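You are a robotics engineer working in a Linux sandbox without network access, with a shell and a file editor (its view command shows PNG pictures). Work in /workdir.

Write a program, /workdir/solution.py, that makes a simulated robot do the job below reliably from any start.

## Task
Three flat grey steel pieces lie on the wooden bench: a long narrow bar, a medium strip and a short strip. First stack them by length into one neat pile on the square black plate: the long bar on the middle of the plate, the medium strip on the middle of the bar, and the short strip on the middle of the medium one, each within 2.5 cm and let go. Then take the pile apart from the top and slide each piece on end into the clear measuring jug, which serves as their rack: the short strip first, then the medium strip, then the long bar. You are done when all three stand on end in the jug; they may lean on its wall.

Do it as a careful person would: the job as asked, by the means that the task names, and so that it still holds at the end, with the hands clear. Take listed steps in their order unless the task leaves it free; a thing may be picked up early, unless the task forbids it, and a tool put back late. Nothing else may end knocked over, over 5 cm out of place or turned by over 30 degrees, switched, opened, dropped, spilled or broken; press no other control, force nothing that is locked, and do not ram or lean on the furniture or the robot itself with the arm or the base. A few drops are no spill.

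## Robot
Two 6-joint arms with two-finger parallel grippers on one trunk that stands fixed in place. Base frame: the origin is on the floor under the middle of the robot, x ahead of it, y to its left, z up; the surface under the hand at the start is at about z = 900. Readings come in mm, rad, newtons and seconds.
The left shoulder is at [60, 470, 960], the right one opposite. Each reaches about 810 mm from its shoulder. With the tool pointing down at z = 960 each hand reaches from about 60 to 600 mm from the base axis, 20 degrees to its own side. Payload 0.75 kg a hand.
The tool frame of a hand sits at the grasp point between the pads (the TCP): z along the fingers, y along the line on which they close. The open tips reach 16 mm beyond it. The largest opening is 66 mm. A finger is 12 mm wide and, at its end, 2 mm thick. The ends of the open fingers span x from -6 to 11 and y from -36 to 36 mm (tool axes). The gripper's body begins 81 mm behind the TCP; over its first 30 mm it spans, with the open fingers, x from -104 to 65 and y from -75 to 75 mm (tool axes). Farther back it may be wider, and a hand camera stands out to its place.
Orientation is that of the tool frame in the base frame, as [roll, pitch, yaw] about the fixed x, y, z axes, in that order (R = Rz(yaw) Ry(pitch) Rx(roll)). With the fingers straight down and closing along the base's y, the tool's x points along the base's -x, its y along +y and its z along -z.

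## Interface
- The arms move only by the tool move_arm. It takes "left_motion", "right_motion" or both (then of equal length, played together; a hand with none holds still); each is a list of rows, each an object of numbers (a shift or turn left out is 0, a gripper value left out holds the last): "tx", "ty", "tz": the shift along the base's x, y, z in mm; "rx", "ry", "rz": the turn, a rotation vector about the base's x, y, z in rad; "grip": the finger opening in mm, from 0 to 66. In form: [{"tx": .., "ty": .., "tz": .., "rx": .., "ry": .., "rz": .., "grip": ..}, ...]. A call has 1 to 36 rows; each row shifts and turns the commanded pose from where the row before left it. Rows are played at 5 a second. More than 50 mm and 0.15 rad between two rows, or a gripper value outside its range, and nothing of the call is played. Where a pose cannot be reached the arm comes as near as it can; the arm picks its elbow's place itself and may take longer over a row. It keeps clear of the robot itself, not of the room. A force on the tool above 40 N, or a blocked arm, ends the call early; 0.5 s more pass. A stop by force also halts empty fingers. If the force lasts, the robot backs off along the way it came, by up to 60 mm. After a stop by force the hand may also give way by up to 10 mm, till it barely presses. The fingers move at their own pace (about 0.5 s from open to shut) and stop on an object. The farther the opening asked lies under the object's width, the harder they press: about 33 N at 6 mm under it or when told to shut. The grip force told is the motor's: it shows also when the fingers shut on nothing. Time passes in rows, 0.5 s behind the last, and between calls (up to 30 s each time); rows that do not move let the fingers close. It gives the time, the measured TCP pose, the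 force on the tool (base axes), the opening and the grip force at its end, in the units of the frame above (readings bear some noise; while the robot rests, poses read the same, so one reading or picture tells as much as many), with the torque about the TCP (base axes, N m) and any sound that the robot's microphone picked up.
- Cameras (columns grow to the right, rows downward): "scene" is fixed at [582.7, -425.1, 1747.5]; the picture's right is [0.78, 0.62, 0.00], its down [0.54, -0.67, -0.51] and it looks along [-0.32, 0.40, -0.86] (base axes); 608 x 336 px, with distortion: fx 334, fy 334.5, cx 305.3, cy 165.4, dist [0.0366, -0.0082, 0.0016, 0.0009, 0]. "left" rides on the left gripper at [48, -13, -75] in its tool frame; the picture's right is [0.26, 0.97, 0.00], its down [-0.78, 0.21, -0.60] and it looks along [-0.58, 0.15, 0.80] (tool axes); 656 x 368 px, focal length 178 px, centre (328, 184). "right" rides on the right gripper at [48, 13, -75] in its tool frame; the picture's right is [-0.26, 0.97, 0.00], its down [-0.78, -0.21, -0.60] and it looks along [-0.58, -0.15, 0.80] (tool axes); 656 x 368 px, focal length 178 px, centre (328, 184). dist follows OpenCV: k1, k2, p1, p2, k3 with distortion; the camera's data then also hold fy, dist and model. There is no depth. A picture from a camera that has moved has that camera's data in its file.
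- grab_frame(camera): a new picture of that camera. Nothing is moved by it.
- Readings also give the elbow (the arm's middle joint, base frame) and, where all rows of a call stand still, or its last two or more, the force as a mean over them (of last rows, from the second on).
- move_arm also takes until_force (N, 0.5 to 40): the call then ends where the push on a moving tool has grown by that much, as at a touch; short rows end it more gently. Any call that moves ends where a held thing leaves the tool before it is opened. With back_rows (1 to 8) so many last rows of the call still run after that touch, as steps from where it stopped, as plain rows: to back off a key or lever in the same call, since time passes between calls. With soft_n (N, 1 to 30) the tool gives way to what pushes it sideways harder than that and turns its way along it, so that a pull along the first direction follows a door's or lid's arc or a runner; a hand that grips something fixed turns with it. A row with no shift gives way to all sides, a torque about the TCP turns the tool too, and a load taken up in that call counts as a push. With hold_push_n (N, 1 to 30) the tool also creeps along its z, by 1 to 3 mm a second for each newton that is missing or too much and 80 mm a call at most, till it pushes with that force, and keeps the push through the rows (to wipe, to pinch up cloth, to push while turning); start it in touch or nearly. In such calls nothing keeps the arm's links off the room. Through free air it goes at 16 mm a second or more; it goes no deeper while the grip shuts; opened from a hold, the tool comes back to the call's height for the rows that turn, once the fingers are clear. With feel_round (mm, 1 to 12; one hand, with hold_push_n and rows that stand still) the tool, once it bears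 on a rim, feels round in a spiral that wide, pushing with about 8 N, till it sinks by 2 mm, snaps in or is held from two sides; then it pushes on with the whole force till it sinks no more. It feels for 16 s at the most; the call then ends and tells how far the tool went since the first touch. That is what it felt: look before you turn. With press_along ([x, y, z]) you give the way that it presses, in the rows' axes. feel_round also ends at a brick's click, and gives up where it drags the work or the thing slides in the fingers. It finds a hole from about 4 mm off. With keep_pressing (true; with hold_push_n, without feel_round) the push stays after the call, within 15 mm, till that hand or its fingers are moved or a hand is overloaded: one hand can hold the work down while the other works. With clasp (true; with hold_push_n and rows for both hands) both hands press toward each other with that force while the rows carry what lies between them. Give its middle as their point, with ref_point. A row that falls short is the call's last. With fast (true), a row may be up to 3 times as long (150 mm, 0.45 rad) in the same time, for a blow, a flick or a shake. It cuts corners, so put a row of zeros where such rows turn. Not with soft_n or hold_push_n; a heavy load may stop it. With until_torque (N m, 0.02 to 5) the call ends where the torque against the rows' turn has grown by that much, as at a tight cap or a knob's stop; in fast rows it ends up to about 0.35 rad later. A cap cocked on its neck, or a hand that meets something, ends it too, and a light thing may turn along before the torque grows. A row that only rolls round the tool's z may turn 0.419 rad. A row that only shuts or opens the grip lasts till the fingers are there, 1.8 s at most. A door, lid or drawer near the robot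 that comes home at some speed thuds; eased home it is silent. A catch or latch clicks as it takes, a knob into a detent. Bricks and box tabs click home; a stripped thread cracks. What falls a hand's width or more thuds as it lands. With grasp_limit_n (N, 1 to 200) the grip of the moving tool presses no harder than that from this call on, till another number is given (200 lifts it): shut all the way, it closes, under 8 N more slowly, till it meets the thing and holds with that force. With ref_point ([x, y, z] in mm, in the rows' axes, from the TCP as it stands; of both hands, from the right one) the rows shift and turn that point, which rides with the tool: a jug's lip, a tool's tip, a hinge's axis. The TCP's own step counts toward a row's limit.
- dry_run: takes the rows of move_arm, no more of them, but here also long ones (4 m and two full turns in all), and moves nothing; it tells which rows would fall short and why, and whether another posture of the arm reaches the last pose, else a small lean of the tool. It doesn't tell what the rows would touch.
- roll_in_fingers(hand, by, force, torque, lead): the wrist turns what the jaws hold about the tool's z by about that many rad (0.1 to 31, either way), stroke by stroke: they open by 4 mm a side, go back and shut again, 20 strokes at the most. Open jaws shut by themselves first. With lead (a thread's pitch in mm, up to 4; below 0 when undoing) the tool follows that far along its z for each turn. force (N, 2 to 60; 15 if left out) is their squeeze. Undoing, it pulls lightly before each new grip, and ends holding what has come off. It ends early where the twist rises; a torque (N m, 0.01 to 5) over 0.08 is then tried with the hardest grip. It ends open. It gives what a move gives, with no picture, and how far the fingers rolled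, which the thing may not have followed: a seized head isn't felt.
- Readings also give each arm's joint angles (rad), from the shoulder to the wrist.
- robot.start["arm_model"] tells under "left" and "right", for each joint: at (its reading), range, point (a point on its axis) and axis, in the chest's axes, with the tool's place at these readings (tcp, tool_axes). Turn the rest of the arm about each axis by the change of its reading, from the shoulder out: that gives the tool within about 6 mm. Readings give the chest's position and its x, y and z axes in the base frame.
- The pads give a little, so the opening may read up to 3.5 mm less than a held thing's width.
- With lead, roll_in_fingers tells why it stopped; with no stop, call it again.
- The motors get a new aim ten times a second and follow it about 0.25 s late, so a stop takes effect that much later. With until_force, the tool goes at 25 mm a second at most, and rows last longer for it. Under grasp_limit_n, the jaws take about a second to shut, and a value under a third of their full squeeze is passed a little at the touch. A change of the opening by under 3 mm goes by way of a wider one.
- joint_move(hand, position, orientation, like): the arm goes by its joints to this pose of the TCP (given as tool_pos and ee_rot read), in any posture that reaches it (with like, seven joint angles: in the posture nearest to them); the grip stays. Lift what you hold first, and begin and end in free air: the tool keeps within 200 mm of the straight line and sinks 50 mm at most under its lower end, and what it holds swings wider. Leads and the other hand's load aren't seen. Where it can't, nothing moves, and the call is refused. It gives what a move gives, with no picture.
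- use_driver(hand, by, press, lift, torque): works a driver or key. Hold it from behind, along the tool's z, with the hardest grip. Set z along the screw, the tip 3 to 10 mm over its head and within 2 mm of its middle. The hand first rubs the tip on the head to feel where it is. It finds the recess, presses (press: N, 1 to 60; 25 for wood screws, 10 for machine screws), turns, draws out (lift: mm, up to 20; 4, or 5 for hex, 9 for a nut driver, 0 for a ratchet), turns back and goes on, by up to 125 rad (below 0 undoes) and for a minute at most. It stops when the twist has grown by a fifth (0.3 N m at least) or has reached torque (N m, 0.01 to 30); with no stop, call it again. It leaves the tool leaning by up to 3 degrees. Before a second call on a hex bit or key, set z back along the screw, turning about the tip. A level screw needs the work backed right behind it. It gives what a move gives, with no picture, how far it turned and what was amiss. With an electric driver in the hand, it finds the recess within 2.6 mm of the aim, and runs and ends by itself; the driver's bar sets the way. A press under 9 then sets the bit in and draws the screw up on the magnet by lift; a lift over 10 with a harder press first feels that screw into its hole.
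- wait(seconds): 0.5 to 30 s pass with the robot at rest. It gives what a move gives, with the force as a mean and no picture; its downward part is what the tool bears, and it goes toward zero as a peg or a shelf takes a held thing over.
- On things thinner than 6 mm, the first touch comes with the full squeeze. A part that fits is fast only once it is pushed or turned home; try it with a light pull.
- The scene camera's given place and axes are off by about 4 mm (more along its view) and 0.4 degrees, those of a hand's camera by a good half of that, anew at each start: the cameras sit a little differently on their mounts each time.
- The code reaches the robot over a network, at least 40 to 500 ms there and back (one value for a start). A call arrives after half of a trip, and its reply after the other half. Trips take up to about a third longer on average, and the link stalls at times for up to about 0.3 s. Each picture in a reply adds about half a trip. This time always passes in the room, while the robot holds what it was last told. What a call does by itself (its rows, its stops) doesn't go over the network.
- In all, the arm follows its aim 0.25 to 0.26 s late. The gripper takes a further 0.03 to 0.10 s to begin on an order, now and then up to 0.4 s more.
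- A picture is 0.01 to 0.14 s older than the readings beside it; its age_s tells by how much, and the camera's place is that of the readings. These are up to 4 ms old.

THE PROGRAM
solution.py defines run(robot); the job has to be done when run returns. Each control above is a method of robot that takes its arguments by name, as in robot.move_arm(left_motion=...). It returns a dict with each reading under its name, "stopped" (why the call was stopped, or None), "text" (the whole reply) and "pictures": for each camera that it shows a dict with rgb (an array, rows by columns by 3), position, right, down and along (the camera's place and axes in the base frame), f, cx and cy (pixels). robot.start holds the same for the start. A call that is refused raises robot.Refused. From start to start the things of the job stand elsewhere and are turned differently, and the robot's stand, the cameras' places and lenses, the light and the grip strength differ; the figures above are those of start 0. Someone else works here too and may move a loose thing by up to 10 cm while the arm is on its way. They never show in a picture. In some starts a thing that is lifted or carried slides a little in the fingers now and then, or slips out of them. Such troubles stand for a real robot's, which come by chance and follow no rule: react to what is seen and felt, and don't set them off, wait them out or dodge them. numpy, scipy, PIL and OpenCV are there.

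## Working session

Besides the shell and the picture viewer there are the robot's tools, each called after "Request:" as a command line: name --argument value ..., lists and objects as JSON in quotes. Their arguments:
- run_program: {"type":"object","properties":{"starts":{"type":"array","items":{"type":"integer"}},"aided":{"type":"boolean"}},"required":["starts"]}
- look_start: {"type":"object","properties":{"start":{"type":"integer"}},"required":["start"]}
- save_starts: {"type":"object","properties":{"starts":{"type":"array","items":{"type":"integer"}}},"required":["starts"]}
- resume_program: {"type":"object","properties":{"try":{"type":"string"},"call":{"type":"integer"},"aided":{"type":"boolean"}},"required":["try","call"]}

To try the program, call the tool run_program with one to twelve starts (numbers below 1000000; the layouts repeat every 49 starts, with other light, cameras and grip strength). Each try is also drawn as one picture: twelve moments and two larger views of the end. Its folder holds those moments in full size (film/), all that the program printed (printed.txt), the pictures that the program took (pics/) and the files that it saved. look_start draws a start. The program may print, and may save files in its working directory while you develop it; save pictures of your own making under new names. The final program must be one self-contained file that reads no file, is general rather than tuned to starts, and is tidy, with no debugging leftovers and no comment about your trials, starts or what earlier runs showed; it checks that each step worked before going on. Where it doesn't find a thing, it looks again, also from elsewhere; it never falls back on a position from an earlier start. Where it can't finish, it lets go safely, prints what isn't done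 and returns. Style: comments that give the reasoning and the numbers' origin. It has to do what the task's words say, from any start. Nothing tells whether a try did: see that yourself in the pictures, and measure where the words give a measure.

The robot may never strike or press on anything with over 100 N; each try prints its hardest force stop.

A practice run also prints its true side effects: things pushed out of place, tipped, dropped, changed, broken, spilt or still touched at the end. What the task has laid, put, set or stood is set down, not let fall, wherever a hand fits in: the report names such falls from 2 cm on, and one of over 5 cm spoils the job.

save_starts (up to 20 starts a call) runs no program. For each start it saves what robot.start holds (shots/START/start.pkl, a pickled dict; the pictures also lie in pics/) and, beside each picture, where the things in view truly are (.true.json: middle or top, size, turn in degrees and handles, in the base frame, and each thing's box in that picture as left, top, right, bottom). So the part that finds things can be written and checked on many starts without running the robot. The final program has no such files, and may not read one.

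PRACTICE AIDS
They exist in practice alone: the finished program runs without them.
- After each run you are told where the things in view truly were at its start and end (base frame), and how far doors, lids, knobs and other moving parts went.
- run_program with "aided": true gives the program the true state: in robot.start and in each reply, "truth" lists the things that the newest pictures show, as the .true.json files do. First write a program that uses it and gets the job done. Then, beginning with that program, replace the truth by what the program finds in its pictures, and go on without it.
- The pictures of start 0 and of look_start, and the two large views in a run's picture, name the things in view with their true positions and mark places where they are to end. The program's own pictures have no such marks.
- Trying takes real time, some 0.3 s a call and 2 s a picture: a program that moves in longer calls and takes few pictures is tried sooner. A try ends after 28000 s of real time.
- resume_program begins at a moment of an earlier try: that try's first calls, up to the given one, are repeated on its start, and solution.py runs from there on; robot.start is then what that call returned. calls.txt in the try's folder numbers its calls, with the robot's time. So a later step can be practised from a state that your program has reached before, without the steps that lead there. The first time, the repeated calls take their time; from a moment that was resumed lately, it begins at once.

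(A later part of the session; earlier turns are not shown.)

```bash
cd /workdir && cat dev/mock11.txt | tail -n 110 && ls runs | tail -n 14 && wc -l src/*.py
```

```text
1 ok picks 9 calls 223 room -13 pick/approach/travel/follow z970 w66 t5 strain 17  23s  the left hand cannot get to its place.
8 ok picks 11 calls 271 room -4 stand_up z945 w50 t14 strain 10  51s 
12 ok picks 10 calls 253 room -0  z1015 w50 t30 strain 53  31s 
14 ok picks 8 calls 207 room -1 slide_in/follow z1021 w56 t30 strain 6  20s 
17 ok picks 10 calls 298 room -1 slide_in/follow z1021 w56 t30 strain 21  56s 
18 ok picks 7 calls 199 room -2  z1015 w50 t34 strain 23  12s 
21 ok picks 6 calls 209 room -0  z1015 w50 t30 strain 9  8s 
22 ok picks 10 calls 265 room 7  strain 45  22s  the left hand cannot get to its place.
23 ok picks 10 calls 256 room 2 stand_up z1048 w30 t30 strain 33  20s 
26 FAIL picks 5 calls 751 room -1 slide_in/follow z1021 w56 t30 strain 9  30s  not found: medium strip. not found: medium strip.
      pick r med mid [ 379. -378.  180.] 0
      pick l sho mid [477. 230. 180.] 0
      pick l sho end [319. -73. -48.] 1
      pick l med end [319. -73. 132.] 0
      SLIP into jug medium strip
      PRINT Trying again: the medium strip has slipped out of the fingers.
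      MOVED jug [573.4  82.1  -1.7]
      MOVED pile [379.9 -22.3  -0.2]
      PRINT Trying again: not found: medium strip.
      PRINT Trying again: not found: medium strip.
      PRINT Trying again: not found: medium strip.
      PRINT Trying again: not found: medium strip.
      PRINT Trying again: not found: medium strip.
      PRINT Given up: not found: medium strip. Not done: standing the medium strip in the jug, standing the long bar in the jug.
32 ok picks 10 calls 262 room -1 slide_in/follow z1021 w56 t30 strain 33  26s 
34 ok picks 9 calls 245 room 5  strain 25  32s  the left hand cannot get to its place.
36 ok picks 10 calls 250 room -3  z1015 w50 t37 strain 48  18s  the right hand cannot get to its place.
37 FAIL picks 8 calls 887 room -0  z1015 w50 t30 strain 33  35s  not found: long bar. not found: long bar.
      pick r sho mid [440.1 -84.  173.7] 1
      pick l sho end [441. -89. -24.] 20
      pick l med end [441. -89. -24.] 20
      pick l lon end [441. -89. -24.] 21
      MOVED pile [ 484.  -132.5   -1.7]
      SLIP into jug long bar
      PRINT Trying again: the long bar has slipped out of the fingers.
      MOVED jug [535.6  35.3  -3.2]
      PRINT Trying again: not found: long bar.
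      PRINT Trying again: not found: long bar.
      PRINT Trying again: not found: long bar.
      PRINT Trying again: not found: long bar.
      PRINT Trying again: not found: long bar.
      PRINT Given up: not found: long bar. Not done: standing the long bar in the jug.
38 ok picks 7 calls 203 room -0 slide_in/follow z1021 w56 t30 strain 28  16s drag
39 ok picks 13 calls 311 room 0 stand_up z1027 w50 t44 strain 9  37s 
41 ok picks 11 calls 275 room -6  z1015 w50 t44 strain 32  25s 
47 ok picks 7 calls 203 room -3  z1015 w50 t37 strain 35  14s  the jug stands out of reach.
0 ok picks 9 calls 301 room -1 slide_in/follow z1021 w56 t30 strain 20  20s 
5 ok picks 13 calls 321 room 0 stand_up z938 w50 t17 strain 51  40s 
6 ok picks 9 calls 245 room -1 stand_up z1047 w30 t43 strain 60  28s 
8 ok picks 11 calls 276 room 9  strain 11  29s 
9 FAIL picks 7 calls 50 room 37  strain 0  15s  the right hand cannot get to its place. the right hand cannot get to its place.
      SLIP long bar [ 612.3 -203.7    2.1]
      PRINT Trying again: the long bar has slipped out of the fingers.
      pick r lon mid [ 612.3 -203.7  118. ] 2382
      PRINT Trying again: the right hand cannot get to its place.
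      pick r lon mid [ 612.3 -203.7  118. ] 2382
      PRINT Trying again: the right hand cannot get to its place.
      pick r lon mid [ 612.3 -203.7  118. ] 2382
      PRINT Trying again: the right hand cannot get to its place.
      pick r lon mid [ 612.3 -203.7  118. ] 2382
      PRINT Trying again: the right hand cannot get to its place.
      pick r lon mid [ 612.3 -203.7  118. ] 2382
      PRINT Trying again: the right hand cannot get to its place.
      pick r lon mid [ 612.3 -203.7  118. ] 2382
      PRINT Given up: the right hand cannot get to its place. Not done: building the pile, standing the short strip in the jug, standing the medium strip in the jug, standing the long bar in the jug.
10 ok picks 11 calls 260 room 4  strain 47  22s 
14 ok picks 7 calls 193 room -1 slide_in/follow z1021 w56 t30 strain 6  11s 
18 ok picks 7 calls 197 room -2  z1015 w50 t34 strain 23  6s 
20 ok picks 7 calls 191 room -0 slide_in/follow z1021 w56 t30 strain 40  5s 
21 ok picks 7 calls 185 room -0  z1015 w50 t30 strain 9  6s 
26 ok picks 6 calls 228 room -1 slide_in/follow z1021 w56 t30 strain 4  8s 
28 ok picks 8 calls 216 room 3  strain 171  12s 
034_start189
034_start193
035_start152
035_start158
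035_start162
035_start163
035_start165
035_start166
035_start167
035_start169
035_start170
035_start171
035_start185
035_start238
    83 src/devhook.py
   251 src/p1.py
   686 src/p2.py
   504 src/p3.py
   731 src/p4.py
  2255 total
```

```bash
cd /workdir && export OMP_NUM_THREADS=1; python t41.py 'runs/035*'; for s in 152 158; do echo == $s; grep -n STOPPED -B4 -A4 runs/035_start$s/log.txt | cut -c1-260; done
```

```text
runs/035_start152 pile [1.0, 1.0, 2.0] 26 order ['short', 'long ', 'sawn '] max force 35
runs/035_start158 pile [4.0, 4.0, 2.0] 22 order ['short', 'long ', 'sawn '] max force 32
runs/035_start162 pile [2.0, 5.0, 3.0] 18 order ['short', 'long ', 'sawn '] max force 35
runs/035_start163 pile [4.0, 2.0, 4.0] 18 order ['short', 'long ', 'sawn '] max force 35
runs/035_start165 pile [4.0, 5.0, 1.0] 31 order ['short', 'long ', 'sawn '] max force 32
runs/035_start166 pile [1.0, 2.0, 1.0] 24 order ['short', 'long ', 'sawn '] max force 34
runs/035_start167 pile [3.0, 2.0, 1.0] 17 order ['short', 'long ', 'sawn '] max force 31
runs/035_start169 pile [2.0, 3.0, 1.0] 23 order ['short', 'long ', 'sawn '] max force 29
runs/035_start170 pile [1.0, 2.0, 4.0] 26 order ['short', 'long ', 'sawn '] max force 30
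runs/035_start171 pile [1.0, 2.0, 1.0] 18 order ['short', 'long ', 'sawn '] max force 29
runs/035_start185 pile [0.0, 2.0, 1.0] 18 order ['short', 'long ', 'sawn '] max force 36
runs/035_start238 pile [3.0, 3.0, 1.0] 23 order ['short', 'long ', 'sawn '] max force 35
== 152
84-[184   274]   look#24 left cam [-1.1  0.6 -1.8] conf f,sho  seen sho pla[-5.9 -4.9 -0.4] jug[-5.3 -3.8 -0. ] lon[-6.1 -5.4 -0.3] med[-5.6 -4.9 -0.2] sho[-5.2 -3.8 -0.5] H4 0.2s
85-[185   276]   grip (np.float64(66.0),) -> 66.1
86-[194   284]   lower -> 0.7 off [-0.2 -0.2  0.7] el 131
87-[195   284]   look#25 left cam [-0.6 -0.3  0.3] conf f,sho  seen sho pla[-5.9 -4.9 -0.4] jug[-5.3 -3.8 -0. ] lon[-6.1 -5.3 -0.3] med[-5.6 -4.9 -0.2] sho[-4.9 -4.1 -0.5] H4 0.2s
88:[196   286] STOPPED stopped in row 1 (left hand): the force on the tool passed its limit at 40 N (the readings
89-[198   289]   grip (0, 200.0) -> 49.8
90-[200   292] put  left  ['plate', 'long bar', 'medium strip']
91-[204   303]   travel left [374.  -9. 982.] yt[-0. 30.] off [ 0.3 -1.8  5. ] room 36 el 46 held err [-6.9 -3.9  3.9] tilt 1 z [963.0, 973.0]
92-[205   303]   look#26 left cam [ 1.8 -0.8  0.8] conf jug pla=0.31/1 lon=0.25/76 med=0.25/0 seen  pla[-5.9 -4.8 -0.4] jug[-5.3 -3.7 -0. ] lon[-6.2 -5.3 -0.3] med[-5.6 -4.8 -0.2] H4 1.6s
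== 158
50-[113   184]   look#14 left cam [-0.4  0.6 -1. ] conf f,sho  seen sho pla[-2.1 -0.1  0.2] sho[-3.1  1.9  0.2] jug[-1.9  1.6  0. ] lon[-2.4  0.5  0.1] med[-1.9  0.2  0.7] H2 0.2s
51-[114   185]   grip (np.float64(66.0),) -> 65.9
52-[122   194]   lower -> 1.6 off [-0.3  0.2  1.7] el 129
53-[123   194]   look#15 left cam [-0.9  0.2  0.7] conf f,sho  seen sho pla[-2.  -0.1  0.2] sho[-3.   1.8  0.1] jug[-1.9  1.6  0. ] lon[-2.4  0.4  0.1] med[-1.8  0.2  0.7] H2 0.2s
54:[124   196] STOPPED stopped in row 1 (left hand): the force on the tool passed its limit at 40 N (the readings
55-[126   200]   grip (0, 200.0) -> 49.5
56-[128   203] put  left  ['plate', 'long bar', 'medium strip']
57-[132   215]   travel left [302. -90. 981.] yt[-53.  35.] off [-0.3  0.4 -0.1] room 24 el 56 held err [-2.5  1.4  0.8] tilt 0 z [959.0, 968.0]
58-[133   215]   look#16 left cam [ 0.4 -0.4 -0.6] conf pla lon=0.25/60 med=0.29/0 seen pla pla[-2.  -0.1  0.2] jug[-1.9  1.5  0. ] lon[-2.4  0.4  0.1] med[-1.8  0.2  0.7] H2 1.5s
```

```bash
cd /workdir && cat src/p1.py
```

```text
"""Stack three steel pieces on the plate, then stand them on end in the jug.

Units are mm and rad in the robot's base frame; a pose is a 4 x 4 matrix.

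The arms' readings are off by millimetres and degrees, so every picture is used twice: the edges
of the things correct both their places and a model of those errors (class World). All motion is
planned in true poses and turned into readings at the last moment (class Hand).

The pieces are too flat to be gripped from the side and too heavy to be held level by one end.
So each is pinched near one end, that end is raised, and the piece swivels between the fingertips
under its own weight until it hangs; then it is clamped and lowered to the jug's floor.
"""
import contextlib

import cv2
import numpy as np
from scipy.optimize import least_squares, linprog
from scipy.spatial.transform import Rotation

DEG = np.pi / 180
UP = np.array([0.0, 0.0, 1.0])
BENCH = 900.0
# The part of the bench that is searched (x from, x to, y from, y to): all that the arms can reach.
AREA = (230.0, 740.0, -560.0, 600.0)

BAR, MEDIUM, SHORT, PLATE, JUG = "long bar", "medium strip", "short strip", "plate", "jug"
PIECES = (BAR, MEDIUM, SHORT)
THINGS = PIECES + (PLATE, JUG)
# Length, width and thickness.
SIZE = {BAR: (220, 30, 10), MEDIUM: (150, 50, 8), SHORT: (120, 50, 8), PLATE: (140, 140, 6)}
WEIGHT = {name: np.prod(SIZE[name]) * 77e-6 for name in PIECES}  # in N, as steel
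# The moment about a shoulder (N m) up to which it lifts: that of the rated payload, half a metre out.
# Beyond it the shoulder still holds and lowers, since then its friction helps.
LIFTS = 13.6
# The jug is a cone; its handle and its spout stand out on opposite sides.
JUG_FLOOR, JUG_RIM, WATER_LEVEL = 904.0, 1045.0, 968.5
FOOT_RADIUS, RIM_RADIUS, WALL, HANDLE_REACH, SPOUT_REACH = 50.5, 60.0, 2.5, 101.0, 72.0
# The middle line of the handle: radius, height and half its width.
HANDLE = np.array([[68, 1035, 12], [77, 1035, 12], [86, 1032, 11], [93, 1025, 10], [96, 1012, 9], [96, 998, 8],
                   [96, 984, 8], [96, 970, 7], [95, 956, 6], [95, 942, 5]], float)
BEARINGS = np.arange(72) * 5 * DEG

OPEN = 66.0
# Cross-sections of a finger: tool z, x from and to, and from and to outward of the pad's plane.
FINGER = np.array([[16, -2, 8, 0, 2], [-20, -12, 16, 1, 17], [-42, -14, 22, 3, 23],
                   [-55, -17, 28, 5, 26], [-70, -17, 24, 5, 26], [-100, -30, 21, 5, 26]], float)
# The outline of an open fingertip as its own camera sees it: tool x, outward of the pad, tool z.
FINGERTIP = np.array([[15.4, 17.2, -20], [8, 2, 16.2], [8, 0, 16.2], [-1.8, 0, 16.2], [-14.3, 3.3, -20]])


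class Stuck(Exception):
    """A step cannot be done as things stand; the text says why."""


# ---------------------------------------------------------------------------------- geometry

def turn(axis, angle):
    """Rotation matrices about axis 0, 1 or 2, for any array of angles."""
    angle = np.asarray(angle, float)
    i, j = (axis + 1) % 3, (axis + 2) % 3
    R = np.zeros(angle.shape + (3, 3))
    R[..., axis, axis] = 1
    R[..., i, i] = R[..., j, j] = np.cos(angle)
    R[..., j, i] = np.sin(angle)
    R[..., i, j] = -R[..., j, i]
    return R


def pose(R, p):
    p = np.asarray(p, float)
    T = np.zeros(np.broadcast_shapes(R.shape[:-2], p.shape[:-1]) + (4, 4))
    T[..., :3, :3], T[..., :3, 3], T[..., 3, 3] = R, p, 1
    return T


def carry(T, points):
    """Points (k, 3) given in the frames T (..., 4, 4), as (..., k, 3) in the outer frame."""
    return points @ np.swapaxes(T[..., :3, :3], -1, -2) + T[..., None, :3, 3]


def nudged(T, twist):
    """T shifted by twist[:3] and turned about its own origin by twist[3:], in the outer axes."""
    R = cv2.Rodrigues(np.array(twist[3:], float))[0]
    return pose(R @ T[..., :3, :3], T[..., :3, 3] + twist[:3])


def twist_between(start, goal):
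    return np.r_[(goal - start)[:3, 3], Rotation.from_matrix(goal[:3, :3] @ start[:3, :3].T).as_rotvec()]


def apart(a, b):
    """How far poses lie from each other; a turn counts as the way of a 200 mm lever."""
    change = a - b
    return np.maximum(length(change[..., :3, 3]), 200 * np.sqrt((change[..., :3, :3] ** 2).sum((-2, -1)) / 2))


def strides(T):
    return apart(T[..., 1:, :, :], T[..., :-1, :, :])


def shifted(T, shift):
    return pose(T[..., :3, :3], T[..., :3, 3] + shift)


def heading(yaw):
    yaw = np.asarray(yaw, float)
    return np.stack([np.cos(yaw), np.sin(yaw), 0 * yaw], -1)


def wrap(angle, period=2 * np.pi):
    return (angle + period / 2) % period - period / 2


def length(vectors):
    return np.sqrt((np.asarray(vectors) ** 2).sum(-1))


def grid(*axes):
    """All combinations of the values given, as one flat array for each axis."""
    return [a.ravel() for a in np.meshgrid(*[np.asarray(a, float) for a in axes], indexing="ij")]


def block(x, y, z, counts=(2, 2, 2)):
    """Points that fill a box given by its three ranges."""
    return np.stack(grid(*[np.linspace(*r, n) for r, n in zip((x, y, z), counts)]), -1)


def body(name, counts=(2, 2, 2), grown=0.0):
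    """Points of a flat thing in its own frame, which lies in its middle with x along it."""
    return block(*[(-s / 2 - grown, s / 2 + grown) for s in SIZE[name]], counts)


def hand_pose(point, yaw, tilt, anchor=(0.0, 0.0, 0.0)):
    """The tool pose that has the tool point `anchor` at `point`.

    The fingers close level and across the heading `yaw`; they point down and, by `tilt`, ahead.
    """
    R = turn(2, yaw) @ turn(1, -np.asarray(tilt)) @ np.diag([-1.0, 1.0, -1.0])
    return pose(R, point - (R @ np.asarray(anchor, float)[..., None])[..., 0])


def yaw_and_tilt(T):
    return np.arctan2(-T[..., 0, 1], T[..., 1, 1]), np.arctan2(-T[..., 2, 0], -T[..., 2, 2])


def finger_sections(opening, side):
    """The corners of one finger's cross-sections, in the tool frame."""
    return np.array([[[x, side * (opening / 2 + y), z] for x in (x0, x1) for y in (y0, y1)]
                     for z, x0, x1, y0, y1 in FINGER])


def tip_height(T):
    """The height of the fingertips' lowest corner."""
    return carry(T, FINGERTIP[2:4])[..., 2].min(-1)


class Arm:
    """The kinematics of an arm: waist, rise of the upper arm, elbow, roll, wrist bend, spin."""

    TOOL_ON_LINK = np.array([[0.0, 0, 1], [0, 1, 0], [-1, 0, 0]])

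    def __init__(self, side, start):
        model = start["arm_model"][side]
        points = np.array(model["point"], float)
        self.side = side
        self.shoulder = points[1] + start["chest position"]
        self.upper, self.fore = length(points[3] - points[1]), length(points[5] - points[3])
        self.hand = length(np.array(model["tcp"]) - points[5])
        self.mount = np.linalg.inv(self.reading(start)) @ camera_pose(start["pictures"][side])

    def reading(self, reply):
        R = Rotation.from_euler("xyz", reply[self.side + "_ee_rot"]).as_matrix()
        return pose(R, reply[self.side + "_tool_pos"])

    def bearing(self, point):
        return np.arctan2(point[..., 1] - self.shoulder[1], point[..., 0] - self.shoulder[0])

    def wrist(self, T):
        return T[..., :3, 3] - self.hand * T[..., :3, 2]

    def elbow(self, q):
        return self.shoulder + self.upper * (turn(2, q[..., 0]) @ turn(1, -q[..., 1]))[..., 0]

    def burden(self, T, load):
        """The moment about the shoulder in N m, with the arm's 2.6 kg lumped at elbow, wrist and tool."""
        q = self.joints(T)
        moment = sum(weight * (point - self.shoulder) for weight, point in (
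            (10.6, self.elbow(q)), (10.6, self.wrist(T)), (4.5 + np.asarray(load)[..., None], T[..., :3, 3])))
        return (moment * heading(q[..., 0])).sum(-1) / 1000

    def joints(self, T):
        """Joint angles for tool poses; a wrist out of reach gives a straight elbow."""
        to_wrist = self.wrist(T) - self.shoulder
        span, a, b = length(to_wrist), self.upper, self.fore
        waist = np.arctan2(to_wrist[..., 1], to_wrist[..., 0])
        rise = (np.arcsin(to_wrist[..., 2] / span)
                + np.arccos(np.clip((a * a + span ** 2 - b * b) / (2 * a * span), -1, 1)))
        elbow = np.arccos(np.clip((span ** 2 - a * a - b * b) / (2 * a * b), -1, 1))
        M = turn(1, rise - elbow) @ turn(2, -waist) @ T[..., :3, :3] @ self.TOOL_ON_LINK.T
        return np.stack([waist, rise, elbow, np.arctan2(M[..., 1, 0], -M[..., 2, 0]),
                         np.arccos(np.clip(M[..., 0, 0], -1, 1)),
                         np.arctan2(M[..., 0, 1], M[..., 0, 2])], -1)

    def tool(self, q):
        fore = turn(2, q[..., 0]) @ turn(1, q[..., 2] - q[..., 1])
        link = fore @ turn(0, q[..., 3]) @ turn(1, q[..., 4]) @ turn(0, q[..., 5])
        return pose(link @ self.TOOL_ON_LINK,
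                    self.elbow(q) + self.fore * fore[..., 0] + self.hand * link[..., 0])


def camera_pose(data):
    left, _, right = np.linalg.svd(np.array([data["right"], data["down"], data["along"]], float).T)
    return pose(left @ right, data["position"])


class Held:
    """A piece between the fingertips, which leaves it three freedoms in the pads' plane.

    `swing` is the angle from the fingers' direction to the piece's far end, toward the camera's
    side; `ahead` and `above` place the piece's middle from the fingertips, along it and across it.
    """

    TIPS = np.array([5.0, 0.0, 13.0])

    def __init__(self, name, swing, ahead, above):
        self.name, self.swing, self.ahead, self.above = name, swing, ahead, above
        along = np.stack([np.sin(swing), 0 * swing, np.cos(swing)], -1)
        normal = np.stack([-np.cos(swing), 0 * swing, np.sin(swing)], -1)
        axes = np.stack([along, np.cross(normal, along), normal], -1)
        self.frame = pose(axes, self.TIPS + along * np.asarray(ahead)[..., None]
                          + normal * np.asarray(above)[..., None])

    @classmethod
    def between(cls, name, tool, piece):
        """The hold of fingers at the pose `tool` on a piece at the pose `piece`."""
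        relative = np.linalg.inv(tool) @ piece
        along = relative[:3, 0] * np.sign(relative[1, 1])
        offset = relative[:3, 3] - cls.TIPS
        return cls(name, np.arctan2(along[0], along[2]), offset @ along, offset @ relative[:3, 2])

    def swung(self, swing):
        return Held(self.name, swing, self.ahead, self.above)

    @property
    def hangs(self):
        return self.ahead > 20 and self.swing > -40 * DEG

    @property
    def foot(self):
        """The middle of the far end, in the tool frame."""
        return self.frame[:3, 3] + self.frame[:3, 0] * SIZE[self.name][0] / 2
```

```bash
cd /workdir && sed -n 1,360p src/p2.py
```

```text
# ------------------------------------------------------------------------------------ seeing

# Scores of a search that are enough to confirm a thing where it was expected, to take it to be
# near there, and to take it to be anywhere. A thing in plain view scores 0.8 or more.
LIKELY, SURE, PLAIN = 0.45, 0.7, 0.78
WORKTOP = block((310, 694), (-450, 450), (BENCH, BENCH), (49, 113, 1))  # points all over the bench's middle


def sample(image, pixels):
    """The image's values at pixels (..., 2), interpolated."""
    flat = np.asarray(pixels, np.float32).reshape(-1, 2)
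    padded = np.zeros((-(-max(len(flat), 1) // 1024) * 1024, 2), np.float32)  # OpenCV wants short rows
    padded[:len(flat)] = flat
    values = cv2.remap(image, padded.reshape(-1, 1024, 2), None, cv2.INTER_LINEAR,
                       borderMode=cv2.BORDER_REPLICATE)
    return values.reshape(len(padded), -1)[:len(flat)].reshape(pixels.shape[:-1] + image.shape[2:])


def tint(rgb):
    return np.log((rgb[..., 0] + 4) / (rgb[..., 2] + 4))


def shade(rgb):
    return np.log(rgb.mean(-1) + 10)


class Picture:
    """One picture, with the hand's pose, opening and load if a hand's camera took it."""

    def __init__(self, source, data, opening=OPEN, held=None):
        self.source, self.opening, self.held = source, opening, held
        self.told = camera_pose(data)
        self.focal = np.array([data["f"], data.get("fy", data["f"])], float)
        self.centre = np.array([data["cx"], data["cy"]], float)
        self.distortion = data.get("dist")
        self.rgb = cv2.GaussianBlur(np.asarray(data["rgb"], np.float32), (0, 0), 0.6)
        self.wood = 0.0

    def pixels(self, camera, points):
        local = (points - camera[:3, 3]) @ camera[:3, :3]
        # Points behind the camera or far to its side land well outside the picture.
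        xy = local[..., :2] / np.maximum(local[..., 2:], 0.02 * length(local)[..., None])
        if self.distortion is not None:
            k1, k2, p1, p2, k3 = self.distortion
            x, y = xy[..., 0], xy[..., 1]
            r2 = np.minimum(x * x + y * y, 1.5)
            gain = 1 + r2 * (k1 + r2 * (k2 + r2 * k3))
            xy = np.stack([x * gain + 2 * p1 * x * y + p2 * (r2 + 2 * x * x),
                           y * gain + 2 * p2 * x * y + p1 * (r2 + 2 * y * y)], -1)
        return xy * self.focal + self.centre

    def blind(self, camera, shapes, margin):
        """1 on the picture's border and within `margin` pixels of the convex shapes, else 0."""
        mask = np.zeros(self.rgb.shape[:2], np.uint8)
        for points in shapes:
            if ((points - camera[:3, 3]) @ camera[:3, 2]).max() > 0:
                cv2.fillConvexPoly(mask, cv2.convexHull(self.pixels(camera, points).astype(np.int32)), 1)
        mask = cv2.dilate(mask, np.ones((2 * margin + 1,) * 2, np.uint8))
        mask[:2] = mask[-2:] = mask[:, :2] = mask[:, -2:] = 1
        return mask.astype(np.float32)

    def foreground(self):
        """Convex shapes of the fingers and their load, in the tool frame."""
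        fingers = [finger_sections(self.opening, side) for side in (-1, 1)]
        shapes = [np.concatenate(pair) for sections in fingers for pair in zip(sections, sections[1:])]
        return shapes + ([carry(self.held.frame, body(self.held.name, (12, 2, 2), 2.0))] if self.held else [])

    def grey(self, rgb):
        """0 for wood, 1 for steel, water and the plate.

        Steel may look anything from dark to white, but its tint stays 0.35 to 0.7 under the wood's,
        whatever the light's colour.
        """
        return np.clip((self.wood - tint(rgb) - 0.14) / 0.2, 0, 1)

    def grey_edge(self, inner, outer):
        """1 where something grey ends, either on wood or on another shade of grey."""
        a, b = self.grey(inner), self.grey(outer)
        return a - b + a * b * 0.8 * np.clip(np.abs(shade(outer) - shade(inner)) / 0.25, 0, 1)

    @staticmethod
    def water_edge(inner, outer):
        """Glass greys the wood a little and water more, so any rise of the tint counts."""
        return np.clip((tint(outer) - tint(inner)) / 0.15, -1, 1)

    @staticmethod
    def black_edge(inner, outer):
        return np.clip((shade(outer) - shade(inner)) / 0.8, 0, 1) * (inner.mean(-1) < 70)

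    @staticmethod
    def any_edge(inner, outer):
        return np.clip(np.hypot(shade(outer) - shade(inner), tint(outer) - tint(inner)) / 0.3, 0, 1)

    def snap(self, pixels, normals, reach, contrast, blind):
        """Find short edges near where they are expected, along their normals.

        `pixels` (n, k, 2) lie along each edge. Returns each edge's offset in pixels, its contrast,
        and whether it is in view.
        """
        offsets = np.arange(-reach - 4, reach + 4.01, 0.5)
        probes = pixels[:, None] + offsets[:, None, None] * normals[:, None, None]
        profile = sample(self.rgb, probes).mean(2)
        hidden = sample(blind, probes).max(2) > 0.2
        rows, near = np.arange(len(pixels))[:, None], slice(8, -8)
        # First by the kind of edge, 1.5 px to either side; of equal ones the nearest wins.
        strength = np.where(hidden[:, 4:-12] | hidden[:, 12:-4], 0,
                            contrast(profile[:, 5:-11], profile[:, 11:-5]))
        smooth = cv2.blur(strength.astype(np.float32), (3, 1))
        best = 8 + np.argmax(smooth - 0.2 * np.abs(offsets[near]) / reach, 1)[:, None]
        # Then to a part of a pixel, where the colour changes fastest from the one side's to the other's.
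        mix = np.stack([profile.mean(-1), 2 * (profile[..., 0] - profile[..., 2])], -1)
        change = mix[rows, best + 5] - mix[rows, best - 5]
        around = best + np.arange(-3, 4)
        slope = ((mix[rows, around + 1] - mix[rows, around - 1]) * change).sum(-1)
        weight = np.maximum(slope - 0.5 * slope.max(1, keepdims=True), 0) + 1e-9
        return ((weight * offsets[around]).sum(1) / weight.sum(1), strength[rows, best - 8][:, 0],
                ~hidden[:, len(offsets) // 2 - 5:len(offsets) // 2 + 6].any(1))


class Outline:
    """Short stretches of a thing's edges, in the thing's own frame."""

    def __init__(self, name, lines, contrast, step):
        """`lines` holds each edge's two ends and a direction out of the thing."""
        self.name, self.contrast = name, contrast
        points, outward, edge = [], [], []
        for index, (a, b, out) in enumerate(lines):
            count = max(1, round(length(b - a) / step))
            shares = np.linspace(0, 1, 4 * count + 4)[2:-2].reshape(count, 4, 1)
            points.append(a + shares * (b - a))
            outward += [out] * count
            edge += [index] * count
        self.points, self.outward, self.edge = np.concatenate(points), np.array(outward), np.array(edge)

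    def seen(self, picture, camera, frame):
        """The stretches' pixels and their outward normals in the picture."""
        points = carry(frame, self.points)
        pixels = picture.pixels(camera, points)
        along = pixels[:, -1] - pixels[:, 0]
        normals = along[:, ::-1] * [-1, 1] / (length(along)[:, None] + 1e-9)
        out = picture.pixels(camera, points[:, 0] + self.outward @ frame[:3, :3].T) - pixels[:, 0]
        return pixels, normals * np.sign((out * normals).sum(1))[:, None]


def rectangle(name, heights):
    """The four edges of a flat thing, far end first, at the given heights in its frame."""
    half = np.array(SIZE[name]) / 2
    lines = []
    for out, z in zip(heading(np.arange(4) * np.pi / 2), heights):
        middle, across = out * half + UP * z, np.cross(UP, out) * half
        lines.append((middle - across, middle + across, out))
    return lines


def around(place, reach):
    return place[0] - reach, place[0] + reach, place[1] - reach, place[1] + reach


def remoteness(points):
    """What a find loses at the bench's edges and back, where a tin or goggles can score up to 0.9."""
    x, y = points[..., 0], np.abs(points[..., 1])
    return np.maximum(np.interp(x, [250, 290, 665, 705], [0.15, 0, 0, 0.3]), np.interp(y, [500, 540], [0, 0.15]))


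def jug_radius(z):
    return FOOT_RADIUS + (RIM_RADIUS - FOOT_RADIUS) * (z - BENCH) / (JUG_RIM - BENCH)


def ring(radius, z, count=16):
    return heading(np.arange(count) * 2 * np.pi / count) * radius + UP * z


def water_outline(eye, count):
    """The silhouette of the jug's water for cameras at `eye` (..., 3) from the jug's axis.

    The glass itself hardly shows. Returns points (..., count, 3) and the directions out of it.
    """
    out = ring(1.0, 0.0, count)
    top, foot = ring(jug_radius(WATER_LEVEL) - 2, WATER_LEVEL, count), ring(FOOT_RADIUS, BENCH + 2, count)
    eye = eye[..., None, :]
    shadow = eye + (top - eye) * (eye[..., 2:] - BENCH) / np.maximum(eye[..., 2:] - WATER_LEVEL, 1)
    return np.where(((shadow - foot) * out).sum(-1, keepdims=True) > 0, top, foot), out


class World:
    """Where the things are and how the cameras and arms err, as one Gaussian estimate."""

    def __init__(self, arms):
        self.arms = arms
        # Standard deviations. An arm errs by offsets of its joints (mostly the wrist's), by a
        # shift as a whole, and by a rest that changes as it moves; its camera sits a little off.
        spreads = {"scene": [5.0] * 3 + [0.007] * 3}
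        for side in arms:
            spreads[side, "joints"] = [0.015, 0.012, 0.015, 0.05, 0.04, 0.05]
            spreads[side, "shift"] = [8.0] * 3
            spreads[side, "rest"] = [2.0] * 3 + [0.005] * 3
            spreads[side, "mount"] = [2.3] * 3 + [0.0045] * 3
        spreads.update({name: [1.0] * 3 for name in THINGS})
        ends = np.cumsum([len(s) for s in spreads.values()])
        self.slot = {key: np.arange(end - len(s), end) for (key, s), end in zip(spreads.items(), ends)}
        self.spread = np.concatenate(list(spreads.values()))
        self.state, self.covariance = np.zeros(len(self.spread)), np.diag(self.spread ** 2)
        self.lying = {}      # known things, each after those it lies on: its height and slopes
        self.readings = {}   # each arm's pose as last read
        self.loads = dict.fromkeys(arms)
        self.looked_from = {}
        self.handle_votes = np.zeros(len(BEARINGS))
        self.jug_content = WATER_LEVEL  # how high what is in the jug reaches

    # -- poses

    def true_pose(self, side, reading, state=None):
        state, arm = self.state if state is None else state, self.arms[side]
        T = arm.tool(arm.joints(reading) + state[self.slot[side, "joints"]])
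        return nudged(shifted(T, state[self.slot[side, "shift"]]), state[self.slot[side, "rest"]])

    def joints(self, side, T):
        """The joint readings at which the hand truly is at the poses T."""
        T = shifted(nudged(T, -self.state[self.slot[side, "rest"]]), -self.state[self.slot[side, "shift"]])
        return self.arms[side].joints(T) - self.state[self.slot[side, "joints"]]

    def camera(self, picture, state=None):
        state, side = self.state if state is None else state, picture.source
        if side == "scene":
            return nudged(picture.told, state[self.slot[side]])
        mount = self.arms[side].mount
        return (self.true_pose(side, picture.told @ np.linalg.inv(mount), state)
                @ nudged(mount, state[self.slot[side, "mount"]]))

    def tool(self, picture, state=None):
        side = picture.source
        return self.true_pose(side, picture.told @ np.linalg.inv(self.arms[side].mount), state)

    def place(self, name):
        """A thing's x, y and yaw."""
        return self.state[self.slot[name]].copy()

    def frame(self, name, state=None):
        x, y, yaw = (self.state if state is None else state)[self.slot[name]]
        if name == JUG:
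            return pose(np.eye(3), [x, y, 0])
        return self.lying_frame(name, (x, y, yaw), self.lying[name])

    @staticmethod
    def lying_frame(name, place, rest):
        R = turn(2, place[2]) @ turn(1, -rest[1]) @ turn(0, rest[2])
        return pose(R, [place[0], place[1], rest[0] + SIZE[name][2] / 2])

    def flat_things(self, but=()):
        return [name for name in self.lying if name != JUG and name not in but]

    def gap(self, name, points):
        """How far points lie outside a flat thing, seen from above; below 0 inside it."""
        x, y, yaw = self.place(name)
        beyond = np.abs((points[..., :2] - [x, y]) @ turn(2, yaw)[:2, :2]) - np.array(SIZE[name][:2]) / 2
        return length(np.maximum(beyond, 0)) + np.minimum(beyond.max(-1), 0)

    def ground(self, points, but=(), margin=0.0):
        """The height of what lies at, or within `margin` of, the points."""
        height = np.full(points.shape[:-1], BENCH)
        for name in self.flat_things(but):
            top = self.lying[name][0] + SIZE[name][2]
            height = np.where(self.gap(name, points) < margin, np.maximum(height, top), height)
        return height

    def height_at(self, name, point):
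        """The height of a flat thing's top over a point."""
        frame = self.frame(name)
        return frame[2, 3] + SIZE[name][2] / 2 - (point - frame[:3, 3])[:2] @ frame[:2, 2] / frame[2, 2]

    def resting(self, name, place):
        """How a flat thing comes to rest there: as low as what lies under it allows."""
        local = body(name, (23, 5, 1), -2.0)
        heights = self.ground(carry(pose(turn(2, place[2]), [*place[:2], 0]), local), [name])
        if name == PLATE or np.ptp(heights) == 0:
            return np.array([BENCH if name == PLATE else heights[0], 0, 0])
        return linprog([1, 0, 0], -np.c_[np.ones(len(local)), local[:, :2]], -heights, bounds=(None, None)).x

    def put(self, name, place, spread=6.0):
        """Forget where a thing was, and take it to be at `place` within `spread`."""
        slot = self.slot[name]
        self.state[slot] = place
        self.covariance[slot] = self.covariance[:, slot] = 0
        self.covariance[slot, slot] = np.square([spread, spread, spread / 100])
        self.lying[name] = None if name == JUG else self.resting(name, place)

    def lose(self, name, point=(0, 0)):
        """Forget where a thing is. The search for it goes round the point, if one is given."""
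        self.put(name, [*point[:2], 0])
        del self.lying[name]

    def lying_on(self, name):
        """The pieces that lie on a flat thing."""
        order = self.flat_things()
        return [other for other in order if name in order[:order.index(other)] and other != PLATE
                and self.lying[other][0] > self.lying[name][0] + 1
                and self.gap(name, carry(self.frame(other), body(other, (12, 3, 1)))).min() < -2]

    # -- what a picture can show

    def arm_shapes(self, side, T):
        """Convex shapes that enclose an arm whose hand is at T."""
        arm = self.arms[side]
        joints = [arm.shoulder - 60 * UP, arm.elbow(arm.joints(T)), arm.wrist(T)]
        ball = np.concatenate([ring(42, 0, 8), ring(30, 30, 4), ring(30, -30, 4)])
        links = [np.concatenate([a + ball, b + ball]) for a, b in zip(joints, joints[1:])]
        if self.loads[side]:
            links.append(carry(T @ self.loads[side].frame, body(self.loads[side].name)))
        return links + [carry(T, part) for part in (
            block((-30, 30), (-75, 75), (-70, -120)), block((-104, 65), (-28, 28), (-70, -140)),
            block((-45, 45), (-35, 35), (-100, -215)),
            np.concatenate([finger_sections(OPEN, s)[:4].reshape(-1, 3) for s in (-1, 1)]))]

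    def blind(self, picture, name, state=None):
        """Where in the picture the robot or other things may hide the named thing."""
        camera = self.camera(picture, state)
        shapes = [shape for side, reading in self.readings.items() if side != picture.source
                  for shape in self.arm_shapes(side, self.true_pose(side, reading))]
        if picture.source != "scene":
            tool = self.tool(picture, state)
            shapes += [carry(tool, shape) for shape in picture.foreground()]
        mask = picture.blind(camera, shapes, 4)
        shapes = []
        if name != JUG and JUG in self.lying:
            shapes.append(carry(self.frame(JUG, state), np.concatenate(
                [ring(jug_radius(z), z) for z in (BENCH, self.jug_content)])))
        if name == JUG:
            shapes += [carry(self.frame(other, state), body(other)) for other in self.flat_things()]
        shapes += [carry(self.frame(other, state), body(other)) for other in self.lying_on(name)]
        return np.maximum(mask, picture.blind(camera, shapes, 1))

    def outline(self, picture, name):
        eye = np.linalg.inv(self.frame(name))[:3] @ self.camera(picture)[:, 3]
        if name == JUG:
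            points, out = water_outline(eye, 24)
            tangents = np.cross(UP, out) * 12
            return Outline(name, list(zip(points - tangents, points + tangents, out)), picture.water_edge, 24)
        # A piece's sides mirror the wood, so its top ends the grey; the plate is dark all over.
        top = SIZE[name][2] / 2
        heights = [-top if name == PLATE and (eye - a) @ out > 0 else top
                   for a, _, out in rectangle(name, [top] * 4)]
        return Outline(name, rectangle(name, heights), picture.grey_edge, 20)

    @staticmethod
    def fingertips(picture):
        lines = []
        for side in (-1, 1):
            corners = (FINGERTIP + [0, picture.opening / 2, 0]) * [1, side, 1]
            lines += [(corners[k], corners[k + 1], corners[k:k + 2].mean(0) - corners.mean(0)) for k in (0, 2, 3)]
        return Outline(None, lines, picture.black_edge, 12)

    def view(self, picture, outline, state):
        frame = self.frame(outline.name, state) if outline.name else self.tool(picture, state)
        return outline.seen(picture, self.camera(picture, state), frame)

    def sensitivity(self, picture, outlines, state):
        """How the stretches' middles move in the picture with each number of the state."""
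        def middles(state):
```

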